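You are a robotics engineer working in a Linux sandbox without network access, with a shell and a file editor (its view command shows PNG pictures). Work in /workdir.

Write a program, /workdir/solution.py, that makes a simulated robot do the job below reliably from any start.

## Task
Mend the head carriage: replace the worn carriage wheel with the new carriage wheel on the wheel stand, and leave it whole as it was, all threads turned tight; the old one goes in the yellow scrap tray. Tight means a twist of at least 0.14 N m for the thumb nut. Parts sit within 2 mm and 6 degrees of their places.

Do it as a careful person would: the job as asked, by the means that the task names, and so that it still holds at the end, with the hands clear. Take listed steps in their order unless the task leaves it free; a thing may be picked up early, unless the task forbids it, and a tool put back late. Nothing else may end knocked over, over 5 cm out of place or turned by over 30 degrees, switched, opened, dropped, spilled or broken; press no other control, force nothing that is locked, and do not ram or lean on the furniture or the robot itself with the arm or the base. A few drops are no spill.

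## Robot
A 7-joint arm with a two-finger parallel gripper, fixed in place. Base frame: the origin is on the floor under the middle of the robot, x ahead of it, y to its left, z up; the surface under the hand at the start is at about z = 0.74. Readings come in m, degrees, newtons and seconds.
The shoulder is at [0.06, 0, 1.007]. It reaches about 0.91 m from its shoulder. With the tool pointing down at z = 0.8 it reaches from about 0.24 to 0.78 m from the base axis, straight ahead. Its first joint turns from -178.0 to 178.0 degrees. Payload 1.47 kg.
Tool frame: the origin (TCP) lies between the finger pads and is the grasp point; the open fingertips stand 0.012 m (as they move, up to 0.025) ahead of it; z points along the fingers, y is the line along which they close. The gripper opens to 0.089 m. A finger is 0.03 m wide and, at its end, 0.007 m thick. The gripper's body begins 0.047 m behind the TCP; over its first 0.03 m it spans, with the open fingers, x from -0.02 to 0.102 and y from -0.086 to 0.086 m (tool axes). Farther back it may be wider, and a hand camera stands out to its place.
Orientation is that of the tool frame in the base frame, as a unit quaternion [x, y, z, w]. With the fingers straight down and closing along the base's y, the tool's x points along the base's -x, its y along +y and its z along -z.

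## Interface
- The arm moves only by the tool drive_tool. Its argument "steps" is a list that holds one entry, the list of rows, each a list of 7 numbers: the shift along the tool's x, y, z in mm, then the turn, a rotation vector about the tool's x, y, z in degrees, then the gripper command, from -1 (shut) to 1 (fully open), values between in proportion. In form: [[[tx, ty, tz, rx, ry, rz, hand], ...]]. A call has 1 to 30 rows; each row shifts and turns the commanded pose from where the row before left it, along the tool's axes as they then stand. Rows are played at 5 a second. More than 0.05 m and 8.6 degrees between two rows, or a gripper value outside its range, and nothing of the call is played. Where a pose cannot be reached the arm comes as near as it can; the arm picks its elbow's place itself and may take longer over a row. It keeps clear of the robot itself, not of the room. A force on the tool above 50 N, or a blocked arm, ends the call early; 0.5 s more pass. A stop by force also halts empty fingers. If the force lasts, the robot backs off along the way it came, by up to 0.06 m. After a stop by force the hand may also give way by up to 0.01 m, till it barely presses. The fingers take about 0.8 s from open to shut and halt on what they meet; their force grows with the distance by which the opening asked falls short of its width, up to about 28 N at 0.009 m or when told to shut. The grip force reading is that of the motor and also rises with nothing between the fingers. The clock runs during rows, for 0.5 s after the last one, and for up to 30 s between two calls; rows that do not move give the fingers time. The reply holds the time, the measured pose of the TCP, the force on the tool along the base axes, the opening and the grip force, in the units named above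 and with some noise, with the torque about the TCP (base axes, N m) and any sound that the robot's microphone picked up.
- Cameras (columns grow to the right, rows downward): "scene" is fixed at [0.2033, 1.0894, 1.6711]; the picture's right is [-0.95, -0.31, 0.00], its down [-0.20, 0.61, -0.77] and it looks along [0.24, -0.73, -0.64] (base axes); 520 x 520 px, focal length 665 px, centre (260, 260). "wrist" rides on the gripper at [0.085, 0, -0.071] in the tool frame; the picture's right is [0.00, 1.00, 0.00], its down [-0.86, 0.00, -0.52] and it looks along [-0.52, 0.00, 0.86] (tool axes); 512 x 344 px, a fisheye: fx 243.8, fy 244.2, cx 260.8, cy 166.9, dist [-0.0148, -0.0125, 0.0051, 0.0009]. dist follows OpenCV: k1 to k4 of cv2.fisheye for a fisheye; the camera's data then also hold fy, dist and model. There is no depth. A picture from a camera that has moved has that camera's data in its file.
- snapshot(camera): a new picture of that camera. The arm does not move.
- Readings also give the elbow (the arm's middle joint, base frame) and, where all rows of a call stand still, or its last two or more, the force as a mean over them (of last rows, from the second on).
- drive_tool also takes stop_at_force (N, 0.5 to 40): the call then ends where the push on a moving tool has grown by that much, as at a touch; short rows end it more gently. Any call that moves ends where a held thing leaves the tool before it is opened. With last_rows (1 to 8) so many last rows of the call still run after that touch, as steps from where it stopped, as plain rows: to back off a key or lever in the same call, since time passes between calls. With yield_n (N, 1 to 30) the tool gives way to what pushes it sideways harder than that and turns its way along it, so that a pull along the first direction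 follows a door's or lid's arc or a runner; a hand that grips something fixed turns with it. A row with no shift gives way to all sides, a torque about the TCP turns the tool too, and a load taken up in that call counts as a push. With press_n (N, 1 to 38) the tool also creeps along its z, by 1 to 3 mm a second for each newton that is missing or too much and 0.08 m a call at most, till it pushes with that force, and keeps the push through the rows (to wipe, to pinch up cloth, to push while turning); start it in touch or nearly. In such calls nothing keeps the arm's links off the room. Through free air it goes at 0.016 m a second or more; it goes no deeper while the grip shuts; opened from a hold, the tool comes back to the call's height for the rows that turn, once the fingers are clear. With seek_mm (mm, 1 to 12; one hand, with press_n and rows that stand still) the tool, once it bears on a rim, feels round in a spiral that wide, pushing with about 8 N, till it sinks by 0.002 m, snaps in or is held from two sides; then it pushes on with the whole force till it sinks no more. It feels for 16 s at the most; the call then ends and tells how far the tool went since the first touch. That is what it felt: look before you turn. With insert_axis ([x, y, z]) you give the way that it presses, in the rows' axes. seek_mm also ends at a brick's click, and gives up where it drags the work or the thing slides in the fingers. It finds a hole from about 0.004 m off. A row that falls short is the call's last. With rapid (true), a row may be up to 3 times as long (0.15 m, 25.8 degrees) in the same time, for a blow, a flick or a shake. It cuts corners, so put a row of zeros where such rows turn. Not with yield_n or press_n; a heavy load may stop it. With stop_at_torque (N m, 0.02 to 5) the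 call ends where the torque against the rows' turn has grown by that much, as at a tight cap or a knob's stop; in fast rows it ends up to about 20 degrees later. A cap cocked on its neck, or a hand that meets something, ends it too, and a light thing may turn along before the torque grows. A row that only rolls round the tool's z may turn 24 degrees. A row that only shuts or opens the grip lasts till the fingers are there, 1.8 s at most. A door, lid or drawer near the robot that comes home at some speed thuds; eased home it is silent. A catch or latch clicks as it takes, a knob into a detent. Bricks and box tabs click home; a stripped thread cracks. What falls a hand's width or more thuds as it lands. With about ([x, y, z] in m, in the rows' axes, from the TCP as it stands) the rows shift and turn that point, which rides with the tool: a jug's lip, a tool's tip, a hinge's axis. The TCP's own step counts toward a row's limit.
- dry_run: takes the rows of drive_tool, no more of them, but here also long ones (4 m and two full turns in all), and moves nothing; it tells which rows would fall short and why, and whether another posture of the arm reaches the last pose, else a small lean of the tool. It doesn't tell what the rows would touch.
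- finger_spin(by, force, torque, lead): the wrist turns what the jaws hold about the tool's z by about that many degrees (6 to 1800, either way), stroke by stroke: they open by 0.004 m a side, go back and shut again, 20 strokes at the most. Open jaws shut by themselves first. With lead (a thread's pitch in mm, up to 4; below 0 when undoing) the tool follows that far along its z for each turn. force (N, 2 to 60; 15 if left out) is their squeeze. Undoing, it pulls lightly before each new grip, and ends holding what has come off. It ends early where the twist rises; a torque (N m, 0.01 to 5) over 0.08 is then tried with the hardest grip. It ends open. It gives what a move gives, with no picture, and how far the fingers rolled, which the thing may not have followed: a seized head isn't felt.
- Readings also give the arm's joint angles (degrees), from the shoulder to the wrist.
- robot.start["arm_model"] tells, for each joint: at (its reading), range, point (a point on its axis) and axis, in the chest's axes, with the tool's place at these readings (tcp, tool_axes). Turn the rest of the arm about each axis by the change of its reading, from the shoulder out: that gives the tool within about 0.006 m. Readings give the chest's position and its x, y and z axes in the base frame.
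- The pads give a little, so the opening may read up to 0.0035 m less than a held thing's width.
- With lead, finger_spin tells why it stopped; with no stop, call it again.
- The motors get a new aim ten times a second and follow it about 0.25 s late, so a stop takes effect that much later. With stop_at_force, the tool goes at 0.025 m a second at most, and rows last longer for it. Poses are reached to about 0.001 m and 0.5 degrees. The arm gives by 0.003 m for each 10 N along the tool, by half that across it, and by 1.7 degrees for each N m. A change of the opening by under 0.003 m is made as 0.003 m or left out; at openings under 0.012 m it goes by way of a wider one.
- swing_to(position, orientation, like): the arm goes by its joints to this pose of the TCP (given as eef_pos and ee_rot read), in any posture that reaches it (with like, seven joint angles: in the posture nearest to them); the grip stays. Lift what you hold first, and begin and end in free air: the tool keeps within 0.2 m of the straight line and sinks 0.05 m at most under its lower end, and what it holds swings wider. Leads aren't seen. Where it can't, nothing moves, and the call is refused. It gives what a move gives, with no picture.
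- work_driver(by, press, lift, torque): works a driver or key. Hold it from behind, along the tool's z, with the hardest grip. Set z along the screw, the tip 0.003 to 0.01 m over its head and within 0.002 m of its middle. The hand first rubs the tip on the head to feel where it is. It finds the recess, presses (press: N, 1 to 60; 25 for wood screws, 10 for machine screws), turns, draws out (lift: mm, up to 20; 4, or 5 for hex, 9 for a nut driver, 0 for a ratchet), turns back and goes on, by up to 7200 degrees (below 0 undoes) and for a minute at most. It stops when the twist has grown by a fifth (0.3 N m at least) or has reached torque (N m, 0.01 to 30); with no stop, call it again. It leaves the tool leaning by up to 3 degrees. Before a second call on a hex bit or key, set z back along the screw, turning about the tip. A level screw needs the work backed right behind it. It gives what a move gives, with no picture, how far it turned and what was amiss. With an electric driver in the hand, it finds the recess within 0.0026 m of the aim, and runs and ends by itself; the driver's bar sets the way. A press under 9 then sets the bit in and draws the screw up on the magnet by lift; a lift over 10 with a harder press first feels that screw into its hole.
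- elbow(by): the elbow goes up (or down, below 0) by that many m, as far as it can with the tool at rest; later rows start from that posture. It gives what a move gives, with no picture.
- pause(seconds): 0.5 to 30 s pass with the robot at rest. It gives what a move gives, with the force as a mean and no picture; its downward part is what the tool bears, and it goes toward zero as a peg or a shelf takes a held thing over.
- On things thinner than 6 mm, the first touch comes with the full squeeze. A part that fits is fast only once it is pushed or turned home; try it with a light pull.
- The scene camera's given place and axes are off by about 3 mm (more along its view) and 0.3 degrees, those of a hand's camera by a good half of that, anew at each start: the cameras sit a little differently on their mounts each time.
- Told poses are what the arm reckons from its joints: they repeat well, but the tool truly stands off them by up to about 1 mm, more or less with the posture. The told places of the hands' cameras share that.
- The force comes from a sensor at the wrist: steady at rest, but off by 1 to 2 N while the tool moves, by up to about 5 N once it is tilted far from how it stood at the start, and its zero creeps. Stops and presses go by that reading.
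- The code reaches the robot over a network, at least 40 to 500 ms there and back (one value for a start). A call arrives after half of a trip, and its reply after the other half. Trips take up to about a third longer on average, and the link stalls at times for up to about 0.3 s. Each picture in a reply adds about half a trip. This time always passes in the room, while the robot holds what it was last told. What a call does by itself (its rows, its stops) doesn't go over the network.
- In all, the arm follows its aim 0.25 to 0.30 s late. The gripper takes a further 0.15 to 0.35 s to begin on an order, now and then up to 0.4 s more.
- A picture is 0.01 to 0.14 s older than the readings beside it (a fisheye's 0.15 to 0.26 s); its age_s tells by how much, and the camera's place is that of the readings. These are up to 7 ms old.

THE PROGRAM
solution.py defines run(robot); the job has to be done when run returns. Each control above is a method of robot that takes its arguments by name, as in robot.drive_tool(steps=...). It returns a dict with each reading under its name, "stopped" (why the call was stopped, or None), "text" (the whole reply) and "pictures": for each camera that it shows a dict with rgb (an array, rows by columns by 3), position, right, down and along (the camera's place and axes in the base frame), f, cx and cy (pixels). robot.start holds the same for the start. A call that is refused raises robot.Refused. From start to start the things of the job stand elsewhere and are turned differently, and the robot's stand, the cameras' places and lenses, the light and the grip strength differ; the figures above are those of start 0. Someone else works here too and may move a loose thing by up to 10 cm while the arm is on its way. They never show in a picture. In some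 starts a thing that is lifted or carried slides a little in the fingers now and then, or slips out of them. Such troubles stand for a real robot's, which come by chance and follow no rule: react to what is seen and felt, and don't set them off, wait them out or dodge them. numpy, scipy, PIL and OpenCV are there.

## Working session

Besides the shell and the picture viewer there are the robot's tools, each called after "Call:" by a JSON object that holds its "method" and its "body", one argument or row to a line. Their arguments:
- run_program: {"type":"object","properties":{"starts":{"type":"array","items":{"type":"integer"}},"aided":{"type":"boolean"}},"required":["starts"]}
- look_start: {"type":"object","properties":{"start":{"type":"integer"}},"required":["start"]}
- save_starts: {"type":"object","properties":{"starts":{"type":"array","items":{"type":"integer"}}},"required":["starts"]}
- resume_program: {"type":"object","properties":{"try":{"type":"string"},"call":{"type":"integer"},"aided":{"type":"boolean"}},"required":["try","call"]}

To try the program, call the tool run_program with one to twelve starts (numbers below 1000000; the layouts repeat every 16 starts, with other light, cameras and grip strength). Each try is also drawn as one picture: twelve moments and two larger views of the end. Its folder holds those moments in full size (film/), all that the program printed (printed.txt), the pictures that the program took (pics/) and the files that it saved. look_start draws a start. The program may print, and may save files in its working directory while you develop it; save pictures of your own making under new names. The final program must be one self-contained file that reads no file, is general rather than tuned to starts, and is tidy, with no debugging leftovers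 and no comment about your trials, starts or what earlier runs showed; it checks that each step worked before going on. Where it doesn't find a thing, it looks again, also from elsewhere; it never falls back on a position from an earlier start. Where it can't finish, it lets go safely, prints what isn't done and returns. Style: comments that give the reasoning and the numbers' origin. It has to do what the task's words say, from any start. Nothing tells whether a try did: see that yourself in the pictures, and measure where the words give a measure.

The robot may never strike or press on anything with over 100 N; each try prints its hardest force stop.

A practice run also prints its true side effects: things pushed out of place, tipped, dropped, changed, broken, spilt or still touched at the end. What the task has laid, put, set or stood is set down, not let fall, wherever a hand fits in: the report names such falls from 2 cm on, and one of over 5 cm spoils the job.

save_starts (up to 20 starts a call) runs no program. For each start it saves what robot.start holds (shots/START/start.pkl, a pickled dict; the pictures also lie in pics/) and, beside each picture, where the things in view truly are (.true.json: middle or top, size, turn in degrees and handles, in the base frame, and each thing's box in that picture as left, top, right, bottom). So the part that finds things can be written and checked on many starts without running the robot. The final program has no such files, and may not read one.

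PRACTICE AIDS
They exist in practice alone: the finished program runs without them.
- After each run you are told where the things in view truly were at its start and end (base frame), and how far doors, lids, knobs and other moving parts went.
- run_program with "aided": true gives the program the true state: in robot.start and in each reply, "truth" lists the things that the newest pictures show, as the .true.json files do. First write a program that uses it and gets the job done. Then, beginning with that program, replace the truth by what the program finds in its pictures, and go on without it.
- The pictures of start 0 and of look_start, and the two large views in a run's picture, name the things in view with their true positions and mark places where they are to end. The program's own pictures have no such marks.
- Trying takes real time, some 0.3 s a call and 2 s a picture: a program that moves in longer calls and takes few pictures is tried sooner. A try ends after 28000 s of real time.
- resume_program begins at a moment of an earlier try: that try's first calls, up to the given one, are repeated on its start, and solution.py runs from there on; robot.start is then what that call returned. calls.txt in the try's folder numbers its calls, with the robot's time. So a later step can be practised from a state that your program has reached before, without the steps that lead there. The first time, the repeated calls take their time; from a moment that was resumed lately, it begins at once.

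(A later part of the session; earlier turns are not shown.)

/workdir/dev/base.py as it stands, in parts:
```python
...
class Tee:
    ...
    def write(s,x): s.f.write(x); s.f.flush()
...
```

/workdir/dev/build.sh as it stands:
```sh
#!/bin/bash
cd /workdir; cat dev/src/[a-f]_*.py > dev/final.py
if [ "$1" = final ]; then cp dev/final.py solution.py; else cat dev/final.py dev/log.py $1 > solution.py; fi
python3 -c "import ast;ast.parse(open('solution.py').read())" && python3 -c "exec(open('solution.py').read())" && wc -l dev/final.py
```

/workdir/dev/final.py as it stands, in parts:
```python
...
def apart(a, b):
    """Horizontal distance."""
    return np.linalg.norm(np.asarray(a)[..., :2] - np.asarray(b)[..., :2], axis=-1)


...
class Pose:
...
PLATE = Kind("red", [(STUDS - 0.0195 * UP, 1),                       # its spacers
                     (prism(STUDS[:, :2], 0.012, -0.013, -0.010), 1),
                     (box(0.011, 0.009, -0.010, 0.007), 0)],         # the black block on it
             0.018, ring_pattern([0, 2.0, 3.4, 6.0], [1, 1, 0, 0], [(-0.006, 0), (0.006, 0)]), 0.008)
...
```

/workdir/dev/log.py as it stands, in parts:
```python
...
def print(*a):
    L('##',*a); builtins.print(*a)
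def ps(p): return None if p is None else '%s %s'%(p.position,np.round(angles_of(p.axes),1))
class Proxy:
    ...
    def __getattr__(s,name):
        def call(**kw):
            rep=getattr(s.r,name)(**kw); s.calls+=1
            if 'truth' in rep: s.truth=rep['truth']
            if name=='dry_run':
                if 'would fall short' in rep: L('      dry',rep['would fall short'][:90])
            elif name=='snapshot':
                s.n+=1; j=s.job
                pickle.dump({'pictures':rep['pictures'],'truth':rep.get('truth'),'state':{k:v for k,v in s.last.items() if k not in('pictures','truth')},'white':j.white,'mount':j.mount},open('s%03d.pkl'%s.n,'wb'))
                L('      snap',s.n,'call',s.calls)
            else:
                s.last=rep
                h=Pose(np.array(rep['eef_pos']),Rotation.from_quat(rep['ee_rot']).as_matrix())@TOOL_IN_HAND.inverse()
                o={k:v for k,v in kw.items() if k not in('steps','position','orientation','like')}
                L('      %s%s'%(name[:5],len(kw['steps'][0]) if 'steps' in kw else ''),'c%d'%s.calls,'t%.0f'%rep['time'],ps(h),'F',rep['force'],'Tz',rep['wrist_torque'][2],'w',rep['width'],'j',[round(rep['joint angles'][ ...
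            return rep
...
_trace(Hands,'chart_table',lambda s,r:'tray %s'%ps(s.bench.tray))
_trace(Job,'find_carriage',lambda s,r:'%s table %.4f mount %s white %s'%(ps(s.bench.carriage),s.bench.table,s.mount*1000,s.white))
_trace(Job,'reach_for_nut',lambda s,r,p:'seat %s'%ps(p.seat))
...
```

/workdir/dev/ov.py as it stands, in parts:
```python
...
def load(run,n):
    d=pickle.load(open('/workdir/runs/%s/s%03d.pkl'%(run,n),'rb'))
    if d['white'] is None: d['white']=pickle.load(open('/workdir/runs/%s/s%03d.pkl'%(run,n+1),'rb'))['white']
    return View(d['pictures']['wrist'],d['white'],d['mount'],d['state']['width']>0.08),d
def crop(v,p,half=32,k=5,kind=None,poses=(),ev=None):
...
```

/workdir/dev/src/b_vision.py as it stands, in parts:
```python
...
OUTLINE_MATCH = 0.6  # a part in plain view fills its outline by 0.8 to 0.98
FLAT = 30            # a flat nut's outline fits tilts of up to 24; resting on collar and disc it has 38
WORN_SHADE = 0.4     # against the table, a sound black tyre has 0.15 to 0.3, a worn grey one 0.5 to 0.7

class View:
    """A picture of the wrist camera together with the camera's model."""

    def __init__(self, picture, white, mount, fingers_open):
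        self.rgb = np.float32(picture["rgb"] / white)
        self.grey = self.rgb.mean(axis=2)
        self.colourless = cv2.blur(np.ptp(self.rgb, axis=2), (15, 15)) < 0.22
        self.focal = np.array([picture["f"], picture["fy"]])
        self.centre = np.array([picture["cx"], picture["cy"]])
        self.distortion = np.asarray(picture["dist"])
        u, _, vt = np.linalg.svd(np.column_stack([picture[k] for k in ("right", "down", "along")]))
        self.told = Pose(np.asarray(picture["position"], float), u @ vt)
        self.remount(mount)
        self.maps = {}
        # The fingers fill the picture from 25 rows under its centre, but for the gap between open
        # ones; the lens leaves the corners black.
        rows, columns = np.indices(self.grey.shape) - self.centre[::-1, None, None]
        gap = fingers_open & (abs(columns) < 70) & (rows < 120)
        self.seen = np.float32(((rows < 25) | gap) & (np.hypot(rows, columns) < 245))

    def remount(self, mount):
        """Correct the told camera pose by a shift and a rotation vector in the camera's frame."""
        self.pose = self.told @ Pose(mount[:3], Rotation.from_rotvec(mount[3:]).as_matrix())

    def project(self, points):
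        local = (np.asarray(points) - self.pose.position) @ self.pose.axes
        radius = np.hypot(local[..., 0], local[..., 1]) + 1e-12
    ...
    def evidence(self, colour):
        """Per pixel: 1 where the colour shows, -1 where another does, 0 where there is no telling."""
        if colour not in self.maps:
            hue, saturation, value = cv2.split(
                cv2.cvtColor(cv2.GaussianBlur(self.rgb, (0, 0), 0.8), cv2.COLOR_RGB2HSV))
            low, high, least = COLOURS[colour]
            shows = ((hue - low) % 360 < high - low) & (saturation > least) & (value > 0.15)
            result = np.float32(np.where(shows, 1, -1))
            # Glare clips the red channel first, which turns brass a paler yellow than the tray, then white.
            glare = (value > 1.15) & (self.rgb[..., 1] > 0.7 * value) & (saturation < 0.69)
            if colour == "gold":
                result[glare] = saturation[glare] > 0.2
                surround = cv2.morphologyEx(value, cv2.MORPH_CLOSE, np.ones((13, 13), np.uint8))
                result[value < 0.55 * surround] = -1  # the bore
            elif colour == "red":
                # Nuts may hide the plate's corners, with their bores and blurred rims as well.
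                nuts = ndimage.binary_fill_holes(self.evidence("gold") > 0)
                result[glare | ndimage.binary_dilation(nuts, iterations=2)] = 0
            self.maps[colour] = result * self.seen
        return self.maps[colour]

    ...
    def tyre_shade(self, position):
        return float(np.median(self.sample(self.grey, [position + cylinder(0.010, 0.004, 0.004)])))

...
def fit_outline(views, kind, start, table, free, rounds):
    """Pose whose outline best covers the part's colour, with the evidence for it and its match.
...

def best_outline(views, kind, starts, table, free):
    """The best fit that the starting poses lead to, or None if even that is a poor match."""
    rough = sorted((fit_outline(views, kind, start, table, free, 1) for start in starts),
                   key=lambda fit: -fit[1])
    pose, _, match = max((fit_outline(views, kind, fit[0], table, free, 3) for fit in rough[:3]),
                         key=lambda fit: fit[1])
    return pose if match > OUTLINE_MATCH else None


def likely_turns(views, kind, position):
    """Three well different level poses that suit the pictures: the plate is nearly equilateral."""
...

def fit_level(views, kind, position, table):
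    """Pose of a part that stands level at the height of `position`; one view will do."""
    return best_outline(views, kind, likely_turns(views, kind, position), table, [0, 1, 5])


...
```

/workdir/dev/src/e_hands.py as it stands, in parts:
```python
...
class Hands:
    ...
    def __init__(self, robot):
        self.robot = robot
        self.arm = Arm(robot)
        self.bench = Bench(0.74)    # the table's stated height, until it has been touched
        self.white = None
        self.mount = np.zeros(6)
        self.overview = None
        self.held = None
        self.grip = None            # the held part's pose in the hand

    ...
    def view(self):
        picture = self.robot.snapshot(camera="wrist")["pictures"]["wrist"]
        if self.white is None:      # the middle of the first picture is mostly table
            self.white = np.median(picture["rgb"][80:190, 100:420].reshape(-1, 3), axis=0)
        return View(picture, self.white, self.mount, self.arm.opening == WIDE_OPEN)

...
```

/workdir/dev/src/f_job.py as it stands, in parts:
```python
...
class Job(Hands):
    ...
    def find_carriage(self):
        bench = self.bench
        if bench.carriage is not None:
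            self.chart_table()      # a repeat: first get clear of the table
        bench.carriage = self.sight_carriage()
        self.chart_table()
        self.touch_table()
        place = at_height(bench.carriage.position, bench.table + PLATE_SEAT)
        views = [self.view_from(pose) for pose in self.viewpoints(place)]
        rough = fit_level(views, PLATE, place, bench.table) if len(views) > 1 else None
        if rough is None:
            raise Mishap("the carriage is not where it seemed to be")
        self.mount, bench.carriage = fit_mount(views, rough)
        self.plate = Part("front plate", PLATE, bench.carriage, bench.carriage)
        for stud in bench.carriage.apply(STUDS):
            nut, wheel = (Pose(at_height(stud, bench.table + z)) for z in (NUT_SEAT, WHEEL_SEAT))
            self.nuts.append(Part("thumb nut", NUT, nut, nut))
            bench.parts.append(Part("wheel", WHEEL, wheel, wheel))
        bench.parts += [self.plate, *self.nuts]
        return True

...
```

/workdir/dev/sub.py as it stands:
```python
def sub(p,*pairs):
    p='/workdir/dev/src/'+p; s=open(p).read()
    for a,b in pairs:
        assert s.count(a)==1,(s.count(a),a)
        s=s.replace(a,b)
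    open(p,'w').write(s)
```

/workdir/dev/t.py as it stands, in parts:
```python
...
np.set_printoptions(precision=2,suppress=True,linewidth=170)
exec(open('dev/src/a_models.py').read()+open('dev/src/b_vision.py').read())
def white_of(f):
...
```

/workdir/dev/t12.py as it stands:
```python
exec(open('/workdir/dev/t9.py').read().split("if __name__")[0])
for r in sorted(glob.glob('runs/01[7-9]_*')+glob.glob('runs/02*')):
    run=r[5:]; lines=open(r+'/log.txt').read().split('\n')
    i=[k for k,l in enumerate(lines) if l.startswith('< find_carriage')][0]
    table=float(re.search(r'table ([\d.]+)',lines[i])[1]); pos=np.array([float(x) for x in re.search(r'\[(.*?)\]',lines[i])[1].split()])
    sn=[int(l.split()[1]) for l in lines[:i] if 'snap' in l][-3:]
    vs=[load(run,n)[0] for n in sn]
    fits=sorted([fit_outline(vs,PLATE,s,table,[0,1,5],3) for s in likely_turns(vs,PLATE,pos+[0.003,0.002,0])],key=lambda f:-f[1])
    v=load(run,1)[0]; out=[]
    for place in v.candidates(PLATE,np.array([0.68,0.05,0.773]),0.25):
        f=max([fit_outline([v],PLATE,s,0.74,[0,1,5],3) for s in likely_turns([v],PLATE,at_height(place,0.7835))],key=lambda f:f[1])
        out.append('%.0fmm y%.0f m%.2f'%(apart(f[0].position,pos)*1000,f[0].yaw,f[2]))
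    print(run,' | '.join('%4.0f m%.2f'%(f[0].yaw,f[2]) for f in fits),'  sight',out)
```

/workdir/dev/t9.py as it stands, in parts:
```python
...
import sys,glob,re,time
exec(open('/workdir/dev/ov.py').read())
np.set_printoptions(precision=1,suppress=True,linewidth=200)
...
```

```bash
cd /workdir; python3 - <<'E'
exec(open('dev/sub.py').read())
sub('b_vision.py',
('''    def __init__(self, picture, white, mount, fingers_open):
        self.rgb = np.float32(picture["rgb"] / white)
        self.grey = self.rgb.mean(axis=2)
        self.colourless = cv2.blur(np.ptp(self.rgb, axis=2), (15, 15)) < 0.22
        self.focal''','''    def __init__(self, picture, mount, fingers_open):
        raw = np.float32(picture["rgb"])
        self.focal'''),
('''        rows, columns = np.indices(self.grey.shape) - self.centre[::-1, None, None]
''','''        rows, columns = np.indices(raw.shape[:2]) - self.centre[::-1, None, None]
'''),
('''        self.seen = np.float32(((rows < 25) | gap) & (np.hypot(rows, columns) < 245))
''','''        self.seen = np.float32(((rows < 25) | gap) & (np.hypot(rows, columns) < 245))
        # Exposure and colour cast vary. Most greyish pixels show the table, which is scaled to grey 1.
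        greyish = (self.seen > 0) & (raw.min(axis=2) > 0.6 * raw.max(axis=2)) & (raw.mean(axis=2) > 60)
        self.rgb = raw / np.median(raw[greyish], axis=0)
        self.grey = self.rgb.mean(axis=2)
        self.colourless = cv2.blur(np.ptp(self.rgb, axis=2), (15, 15)) < 0.23
        self.dazzled = (raw[..., 0] > 240) | (self.rgb[..., 0] > 1.25)
'''),
('''            glare = (value > 1.15) & (self.rgb[..., 1] > 0.7 * value) & (saturation < 0.69)
''','''            glare = self.dazzled & (self.rgb[..., 1] > 0.7 * value) & (saturation < 0.64)
'''),
('''                result[glare | ndimage.binary_dilation(nuts, iterations=2)] = 0
''','''                result[ndimage.binary_dilation(nuts | glare, iterations=2)] = 0
'''))
sub('e_hands.py',('''        self.white = None
''',''),('''        if self.white is None:      # the middle of the first picture is mostly table
            self.white = np.median(picture["rgb"][80:190, 100:420].reshape(-1, 3), axis=0)
        return View(picture, self.white, self.mount,''','''        return View(picture, self.mount,'''))
s=open('dev/ov.py').read()
s=s.replace("    if d['white'] is None: d['white']=pickle.load(open('/workdir/runs/%s/s%03d.pkl'%(run,n+1),'rb'))['white']\n","").replace("d['white'],","")
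open('dev/ov.py','w').write(s)
s=open('dev/log.py').read()
s=s.replace("'white':j.white,","").replace(" white %s'%(ps(s.bench.carriage),s.bench.table,s.mount*1000,s.white)","'%(ps(s.bench.carriage),s.bench.table,s.mount*1000)")
open('dev/log.py','w').write(s)
s=open('dev/t12.py').read()
s=s.replace("    i=[k for","    if not any(l.startswith('< find_carriage') for l in lines): continue\n    i=[k for")
open('dev/t12.py','w').write(s)
E
dev/build.sh; cat > dev/t16.py <<'E'
import glob,collections
exec(open('/workdir/dev/ov.py').read())
for r in sorted(glob.glob('runs/019_*')+glob.glob('runs/02*')):
    res=collections.defaultdict(list); lines=open(r+'/log.txt').read().split('\n'); sn=[]
    for l in lines:
        if 'snap ' in l and l.startswith('  '): sn.append(int(l.split()[1]))
        if l.startswith('> '): nm=l
        if l.startswith('< find_wheels') or (l.startswith('< locate') and 'wheel' in nm):
            vs=[load(r[5:],n) for n in sn[-3:]]
            for t in vs[0][1]['truth']:
                if 'carriage wheel' in t['name'] and apart(t['centre'],vs[0][1]['state']['eef_pos'])<0.05:
                    res[t['name'][:4],{0.759:'stud',0.757:'stand',0.749:'tray',0.745:'table'}.get(round(t['centre'][2],3),'?')].append(np.median([v.tyre_shade(np.array(t['centre'])) for v,_ in vs]))
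    print(r[5:],' | '.join('%s %s %.2f-%.2f'%(*k,min(x),max(x)) for k,x in sorted(res.items())))
v,d=load('020_start16',1); print(fit_outline([v],PLATE,Pose(np.array([0.543,0.138,0.7835])),0.74,[0,1,5],3)[1:])
v,d=load('020_start16',2); print(fit_outline([v],PLATE,Pose(np.array([0.543,0.138,0.7835])),0.74,[0,1,5],3)[1:])
E
(python3 dev/t9.py plate > tmp/p.txt; python3 dev/t12.py > tmp/c.txt; python3 dev/t16.py > tmp/w.txt) &  python3 dev/t9.py nut > tmp/n.txt; wait; grep -E 'BAD|bad|NONE' tmp/p.txt tmp/n.txt; cat tmp/c.txt tmp/w.txt
```

```text
1377 dev/final.py
tmp/p.txt:bad 0 of 83 cpu each 1.9
tmp/n.txt:bad 0 of 192 cpu each 1.7
017_start0    0 m0.92 |  119 m0.69 | -124 m0.66   sight ['0mm y-0 m0.94']
017_start8   -0 m0.86 | -119 m0.62 |  119 m0.62   sight ['1mm y1 m0.85']
018_start0    0 m0.86 |  118 m0.60 | -126 m0.59   sight ['1mm y-0 m0.94']
018_start13   -0 m0.76 | -122 m0.52 |  121 m0.52   sight ['3mm y1 m0.86']
018_start15    1 m0.80 |  118 m0.57 | -124 m0.56   sight ['1mm y0 m0.86']
018_start4   -1 m0.80 | -125 m0.57 |  122 m0.57   sight ['3mm y0 m0.92', '214mm y-13 m0.84']
018_start7    0 m0.74 |  120 m0.52 | -124 m0.52   sight ['2mm y1 m0.84']
018_start8   -0 m0.81 | -120 m0.57 |  122 m0.56   sight ['2mm y0 m0.86']
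019_start10   -0 m0.73 | -120 m0.52 |  122 m0.52   sight ['1mm y1 m0.89']
019_start12   -0 m0.81 | -122 m0.55 |  122 m0.55   sight ['3mm y1 m0.89']
019_start13   -0 m0.77 | -122 m0.53 |  121 m0.53   sight ['3mm y1 m0.86']
019_start14    0 m0.85 |  118 m0.60 | -124 m0.59   sight ['2mm y-0 m0.94']
019_start15    0 m0.80 |  117 m0.57 | -124 m0.57   sight ['1mm y0 m0.87']
019_start2    0 m0.80 |  121 m0.59 | -122 m0.59   sight ['3mm y0 m0.86']
019_start3    0 m0.84 |  121 m0.58 | -125 m0.57   sight ['2mm y0 m0.89']
019_start4   -1 m0.81 |  123 m0.57 | -125 m0.57   sight ['3mm y-1 m0.91', '214mm y-13 m0.83']
019_start5    0 m0.77 |  118 m0.54 | -124 m0.53   sight ['1mm y0 m0.85']
019_start7    1 m0.72 |  120 m0.53 | -125 m0.52   sight ['2mm y1 m0.84']
019_start8   -0 m0.81 | -120 m0.56 |  123 m0.56   sight ['1mm y1 m0.85']
019_start9    1 m0.83 | -124 m0.59 |  122 m0.58   sight ['2mm y-1 m0.93']
020_start1    1 m0.75 |  119 m0.54 | -121 m0.54   sight ['2mm y1 m0.93']
020_start11    1 m0.87 |  119 m0.60 | -125 m0.59   sight ['2mm y0 m0.96']
020_start17   -0 m0.74 |  120 m0.53 | -124 m0.53   sight ['3mm y0 m0.93']
020_start18    1 m0.79 | -121 m0.56 |  120 m0.56   sight ['2mm y1 m0.86']
020_start20    1 m0.86 |  122 m0.60 | -124 m0.60   sight ['3mm y1 m0.90', '216mm y-13 m0.80']
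020_start22   -2 m0.69 | -123 m0.51 |  120 m0.51   sight ['4mm y-0 m0.94']
020_start23   -2 m0.80 |  120 m0.59 | -125 m0.58   sight ['4mm y1 m0.91']
020_start27    0 m0.79 |  119 m0.55 | -124 m0.54   sight ['1mm y-0 m0.93']
020_start29   -1 m0.79 | -123 m0.55 |  121 m0.54   sight ['2mm y-1 m0.92']
020_start31    0 m0.71 |  118 m0.52 | -123 m0.51   sight ['2mm y-1 m0.95']
020_start6   -0 m0.76 |  121 m0.54 | -124 m0.54   sight ['4mm y-1 m0.88']
019_start10 carr stand 0.18-0.18 | carr stud 0.18-0.21 | worn stud 0.59-0.59 | worn tray 0.62-0.65
019_start12 carr stand 0.18-0.18 | carr stud 0.19-0.20 | worn stud 0.58-0.58 | worn tray 0.62-0.62
019_start13 carr stand 0.21-0.21 | carr stud 0.23-0.24 | worn stud 0.60-0.60 | worn tray 0.62-0.68
019_start14 carr stand 0.17-0.17 | carr stud 0.15-0.17 | worn stud 0.53-0.53 | worn tray 0.61-0.62
019_start15 carr stand 0.20-0.20 | carr stud 0.20-0.30 | worn stud 0.62-0.62 | worn tray 0.63-0.64
019_start2 carr stand 0.14-0.14 | carr stud 0.15-0.18 | worn stud 0.54-0.54 | worn tray 0.71-0.74
019_start3 carr stand 0.22-0.22 | carr stud 0.25-0.30 | worn stud 0.62-0.62
019_start4 carr stand 0.18-0.18 | carr stud 0.21-0.25 | worn stud 0.63-0.63 | worn tray 0.59-0.60
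019_start5 carr stand 0.17-0.17 | carr stud 0.17-0.20 | worn stud 0.57-0.57 | worn tray 0.71-0.73
019_start7 carr stand 0.25-0.25 | carr stud 0.23-0.28 | worn stud 0.58-0.58
019_start8 carr stud 0.23-0.26 | carr table 0.37-0.37 | worn stud 0.54-0.54 | worn tray 0.59-0.61
019_start9 carr stand 0.17-0.17 | carr stud 0.17-0.21 | worn stud 0.58-0.58 | worn tray 0.59-0.60
020_start1 carr stand 0.16-0.16 | carr stud 0.15-0.16 | worn stud 0.57-0.57 | worn tray 0.58-0.59
020_start11 carr stand 0.16-0.16 | carr stud 0.15-0.17 | carr table 0.15-0.15 | worn stud 0.57-0.57 | worn tray 0.58-0.58
020_start16 
020_start17 carr stand 0.16-0.16 | carr stud 0.15-0.16 | worn stud 0.59-0.59 | worn tray 0.59-0.60
020_start18 carr stand 0.15-0.15 | carr stud 0.14-0.19 | worn stud 0.56-0.56 | worn tray 0.69-0.69
020_start20 carr stand 0.20-0.20 | carr stud 0.19-0.22 | worn stud 0.63-0.63 | worn tray 0.59-0.60
020_start22 carr stand 0.15-0.15 | carr stud 0.14-0.17 | worn stud 0.53-0.53 | worn tray 0.59-0.59
020_start23 carr stand 0.20-0.20 | carr stud 0.19-0.22 | worn stud 0.53-0.53
020_start27 carr stand 0.25-0.25 | carr stud 0.19-0.29 | worn stud 0.63-0.63 | worn tray 0.57-0.58
020_start29 carr stand 0.17-0.17 | carr stud 0.18-0.31 | worn stud 0.57-0.57 | worn tray 0.56-0.56
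020_start31 carr stand 0.16-0.16 | carr stud 0.13-0.13 | worn stud 0.52-0.52 | worn tray 0.53-0.56
020_start6 carr stand 0.19-0.19 | carr stud 0.20-0.25 | worn stud 0.56-0.56 | worn tray 0.58-0.59
(np.float64(808.12548828125), np.float64(0.8401500557124981))
(np.float64(702.5921630859375), np.float64(0.901389050936566))
```

```bash
cd /workdir; python3 - <<'E'
exec(open('dev/sub.py').read())
sub('b_vision.py',
('''WORN_SHADE = 0.4     # against the table, a sound black tyre has 0.15 to 0.3, a worn grey one 0.5 to 0.7''',
 '''WORN_SHADE = 0.45    # against the table, a sound black tyre has 0.13 to 0.37, a worn grey one over 0.52'''),
('''def best_outline(views, kind, starts, table, free):''','''def best_outline(views, kind, starts, table, free, least=OUTLINE_MATCH):'''),
('''    return pose if match > OUTLINE_MATCH else None''','''    return pose if match > least else None'''),
('''def fit_level(views, kind, position, table):''','''def fit_level(views, kind, position, table, least=OUTLINE_MATCH):'''),
('''likely_turns(views, kind, position), table, [0, 1, 5])''','''likely_turns(views, kind, position), table, [0, 1, 5], least)'''))
sub('f_job.py',
('''        rough = fit_level(views, PLATE, place, bench.table) if len(views) > 1 else None
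''','''        # Until the camera's error is known, close views agree only roughly.
        rough = fit_level(views, PLATE, place, bench.table, OUTLINE_MATCH / 2) if len(views) > 1 else None
'''))
E
dev/build.sh
for p in "17 did.not.catch" "11 wheel.has.slid" "11 nut.has.slid"; do set -- $p; f=runs/020_start$1/log.txt; n=$(grep -n "##.*$2" $f | cut -d: -f1); sed -n "$((n-20)),$((n+1))p" $f | grep -v snap| cut -c1-150; echo; done; grep -h '^< locate' runs/020_*/log.txt | grep 'level False' | cut -c1-150; grep -c seek_mm runs/020_*/log.txt | tr '\n' ' '; grep -h '^< find_carriage' runs/020_*/log.txt | cut -c1-170
```

```text
1378 dev/final.py
> seen_grip
< seen_grip [ 0.0007 -0.      0.0006] [0. 0. 0.] cpu 0.0
< pick_up True cpu 0.3
> start_thread thumb nut
> aim_at [0.5557 0.0876 0.7887] [29.9  0.   0. ]
> carry_over [0.5557 0.0876 0.7887] [29.9  0.   0. ]
      drive15 c368 t870 [0.4797 0.0874 0.7944] [10.  0.  0.] F [0.5, -0.3, -0.5] Tz -0.01 w 0.0243 j [37, -8, 8] {'stop_at_force': 12} 
      drive5 c369 t871 [0.5553 0.0872 0.7934] [29.7 -0.1 -0.1] F [0.3, -0.2, 0.0] Tz 0.0 w 0.0243 j [37, -20, -6]  
> seen_grip
< seen_grip [ 0.0006 -0.0004  0.0006] [0. 0. 0.] cpu 0.0
      drive2 c371 t873 [0.5553 0.0883 0.7935] [30.3 -0.1 -0.1] F [0.3, -0.2, -0.2] Tz 0.0 w 0.0243 j [37, -20, -6]  
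      drive2 c372 t874 [0.5561 0.0871 0.7942] [29.7  0.4  0.2] F [0.5, 0.0, -0.4] Tz 0.0 w 0.0243 j [37, -20, -6]  
      drive2 c373 t875 [0.5552 0.0873 0.7941] [29.7 -0.1 -0.1] F [0.5, -0.1, 0.0] Tz 0.0 w 0.0243 j [37, -20, -6]  
      drive19 c374 t878 [0.5557 0.0879 0.7894] [30.1 -0.1  0.1] F [1.2, 0.1, -0.2] Tz -0.01 w 0.0243 j [37, -20, -6] {'stop_at_force': 4} stopped in r
      drive10 c375 t881 [0.5561 0.0878 0.7894] [-29.8  -0.2   0.4] F [0.5, -0.2, -0.2] Tz 0.0 w 0.0243 j [25, -13, 49] {'stop_at_torque': 0.1} 
> comes_off
      drive3 c376 t882 [0.5559 0.0877 0.7928] [-29.7  -0.2   0.4] F [0.4, -0.3, -0.2] Tz 0.0 w 0.0243 j [25, -13, 49]  
< comes_off True cpu 0.0
## Trying again: the thread did not catch.
> free_hand

> choose_grasp new wheel
< choose_grasp [ 0.7106 -0.0846  0.7579] [-80.   0.   0.] True cpu 0.1
      drive22 c277 t732 [ 0.7099 -0.0848  0.7879] [-80.1  -0.1   0.1] F [-0.1, -0.7, 0.2] Tz 0.02 w 0.0337 j [-16, 14, 65]  
      drive2 c279 t733 [ 0.7099 -0.0843  0.7774] [-80.2   0.3  -0.2] F [0.2, -0.8, 0.2] Tz 0.02 w 0.0337 j [-16, 14, 65]  
      drive2 c280 t734 [ 0.7111 -0.0844  0.7781] [-80.   -0.    0.3] F [0.1, -0.6, 0.2] Tz 0.02 w 0.0337 j [-16, 14, 65]  
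      drive2 c281 t735 [ 0.7099 -0.0841  0.7782] [-79.8  -0.1  -0.1] F [-0.2, -0.7, 0.1] Tz 0.01 w 0.0337 j [-16, 14, 65]  
      drive11 c282 t738 [ 0.7105 -0.0846  0.7581] [-79.8   0.   -0.2] F [0.0, -0.6, 0.3] Tz 0.02 w 0.0337 j [-16, 15, 65] {'stop_at_force': 5} 
      drive1 c283 t740 [ 0.7106 -0.0846  0.7583] [-79.8   0.   -0.2] F [0.3, -0.6, 0.4] Tz 0.01 w 0.0233 j [-16, 15, 65]  
> seen_grip
< seen_grip [-0.0009 -0.0001 -0.0004] [0. 0. 0.] cpu 0.0
< pick_up True cpu 0.2
> aim_at [0.5563 0.0888 0.7603] [30.2  0.   0. ]
> carry_over [0.5563 0.0888 0.7603] [30.2  0.   0. ]
      drive11 c285 t743 [ 0.7106 -0.0843  0.7907] [-79.8  -0.1  -0.1] F [0.2, -0.7, 0.2] Tz 0.01 w 0.0233 j [-16, 14, 65] {'stop_at_force': 12} 
      drive15 c286 t746 [0.5561 0.0889 0.7905] [30.3  0.  -0.1] F [0.1, -0.6, 0.1] Tz 0.01 w 0.0233 j [5, -3, -18]  
> seen_grip
< seen_grip [ 0.0004  0.0002 -0.0004] [0. 0. 0.] cpu 0.0
## Trying again: the new wheel has slid in the fingers.
> free_hand

> choose_grasp thumb nut
< choose_grasp [0.5861 0.1989 0.7502] [20.  0.  0.] True cpu 0.1
      drive13 c469 t1102 [0.5863 0.1984 0.7799] [20.4  0.1  0.1] F [-0.2, -0.5, -0.2] Tz 0.01 w 0.034 j [35, -26, 17]  
      drive2 c471 t1103 [0.5859 0.1985 0.77  ] [19.9  0.2 -0.2] F [-0.4, -0.5, -0.1] Tz 0.02 w 0.034 j [34, -26, 18]  
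      drive2 c472 t1104 [0.586  0.1983 0.7703] [19.9  0.  -0.2] F [-0.5, -0.6, 0.1] Tz 0.02 w 0.034 j [34, -26, 18]  
      drive11 c473 t1107 [0.587  0.1989 0.7501] [20.  -0.3  0.2] F [-0.2, -0.6, -0.1] Tz 0.02 w 0.034 j [32, -28, 19] {'stop_at_force': 5} 
      drive1 c474 t1108 [0.5871 0.1988 0.7502] [20.  -0.3  0.2] F [-0.1, -0.6, 0.1] Tz 0.02 w 0.0241 j [32, -28, 19]  
> seen_grip
< seen_grip [-0.0015  0.0002  0.    ] [0. 0. 0.] cpu 0.0
< pick_up True cpu 0.2
> start_thread thumb nut
> aim_at [0.6178 0.1174 0.7892] [80.8  0.   0. ]
> carry_over [0.6178 0.1174 0.7892] [80.8  0.   0. ]
      drive16 c476 t1112 [0.5868 0.198  0.7957] [19.9 -0.3  0.2] F [-0.4, -0.6, -0.5] Tz 0.02 w 0.0241 j [35, -24, 16] {'stop_at_force': 12} 
      drive9 c477 t1115 [0.6186 0.1179 0.7956] [80.8 -0.3 -0.1] F [-0.4, -0.5, -0.5] Tz 0.02 w 0.0237 j [45, -33, -48]  
> seen_grip
< seen_grip [ 0.002  -0.0005 -0.    ] [0. 0. 0.] cpu 0.0
## Trying again: the thumb nut has slid in the fingers.
> free_hand

< locate [0.5318 0.0391 0.7518] [103.9  43.7   6.2] level False TRUE [0.531, 0.038, 0.749] yaw -143.0 tilt 39 cpu 1.8
< locate [0.6835 0.1148 0.7438] [180.   0. 180.] level False TRUE [0.683, 0.115, 0.747] yaw 130.0 tilt 180 cpu 1.6
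< locate [0.6301 0.1529 0.7519] [16.4 65.4 91.5] level False TRUE [0.629, 0.156, 0.752] yaw 15.0 tilt 90 cpu 2.1
runs/020_start1/log.txt:0 runs/020_start11/log.txt:0 runs/020_start16/log.txt:0 runs/020_start17/log.txt:0 runs/020_start18/log.txt:1 runs/020_start20/log.txt:0 runs/020_start22/log.txt:0 runs/020_start23/log.txt:1 runs/020_start27/log.txt:0 runs/020_start29/log.txt:0 runs/020_start31/log.txt:0 runs/020_start6/log.txt:0 < find_carriage [0.5927 0.0872 0.7844] [-0.1  0.   0. ] table 0.7409 mount [-1.132   1.6028 -5.1386 -1.861  -0.2078  0.155 ] white [151. 141. 120.] cpu 1.7
< find_carriage [0.5934 0.0886 0.7844] [0.2 0.  0. ] table 0.7409 mount [-0.0086  0.5874 -0.1714 -0.8552  0.3888  0.2348] white [141. 141. 130.] cpu 1.8
< find_carriage [0.5935 0.0879 0.7845] [-0.1  0.   0. ] table 0.7410 mount [ 1.9813 -0.3054 -3.6359 -0.6574  1.0169  0.1362] white [143. 140. 129.] cpu 1.8
< find_carriage [ 0.7429 -0.0117  0.7841] [-0.1  0.   0. ] table 0.7406 mount [ 0.031   1.1802 -3.6731 -1.5749  0.4203  0.2313] white [150. 141. 121.] cpu 2.0
< find_carriage [0.6435 0.0377 0.7845] [0.1 0.  0. ] table 0.7410 mount [ 0.4084  1.0064  0.2462 -1.0347  0.5863  0.2639] white [178. 177. 169.] cpu 2.0
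< find_carriage [0.6429 0.0374 0.7843] [-0.2  0.   0. ] table 0.7408 mount [ 2.0329 -1.3902 -2.8633 -0.2049  0.6273 -0.0366] white [137. 140. 138.] cpu 1.9
< find_carriage [0.6928 0.1373 0.7841] [-0.3  0.   0. ] table 0.7406 mount [ 1.8178  2.1788  0.8833 -1.4413  1.1853  0.3174] white [182. 180. 171.] cpu 1.6
< find_carriage [0.5943 0.0872 0.7837] [-0.2  0.   0. ] table 0.7402 mount [ 0.3366  0.3994 -3.879  -1.0361  0.3559  0.1148] white [145. 140. 122.] cpu 2.0
< find_carriage [0.6934 0.0371 0.7841] [-0.3  0.   0. ] table 0.7406 mount [ 1.9224 -0.212  -1.2252 -0.9485  0.4448 -0.0808] white [200. 189. 173.] cpu 1.8
< find_carriage [0.5931 0.1382 0.7844] [-0.1  0.   0. ] table 0.7409 mount [ 0.3449 -2.2104 -2.8208 -0.2795  0.3385  0.0992] white [129. 109.  91.] cpu 2.0
< find_carriage [0.6426 0.0385 0.7844] [-0.1  0.   0. ] table 0.7409 mount [ 1.9648  1.7271 -1.6435 -1.0524  1.0609  0.1678] white [178. 168. 153.] cpu 1.9
```

```bash
cd /workdir; ls; ls dev dev/src; wc -l dev/src/*.py solution.py; cat dev/build.sh
```

```text
dev
pics
runs
shots
solution.py
start0
tmp
dev:
base.py
build.sh
cam.py
crops.py
e1.py
e10.py
e11.py
e12.py
e2.py
e3.py
e4.py
e5.py
e6.py
e7.py
e8.py
e9.py
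f.sh
final.py
log.py
mont.py
ov.py
src
src_019
sub.py
t.py
t1.py
t10.py
t11.py
t12.py
t13.py
t14.py
t15.py
t16.py
t2.py
t3.py
t4.py
t5.py
t6.py
t7.py
t8.py
t9.py
x_short.py
zoom.py

dev/src:
a_models.py
b_vision.py
c_arm.py
d_bench.py
e_hands.py
f_job.py
   199 dev/src/a_models.py
   289 dev/src/b_vision.py
   132 dev/src/c_arm.py
    92 dev/src/d_bench.py
   290 dev/src/e_hands.py
   376 dev/src/f_job.py
  1439 solution.py
  2817 total
#!/bin/bash
cd /workdir; cat dev/src/[a-f]_*.py > dev/final.py
if [ "$1" = final ]; then cp dev/final.py solution.py; else cat dev/final.py dev/log.py $1 > solution.py; fi
python3 -c "import ast;ast.parse(open('solution.py').read())" && python3 -c "exec(open('solution.py').read())" && wc -l dev/final.py
```

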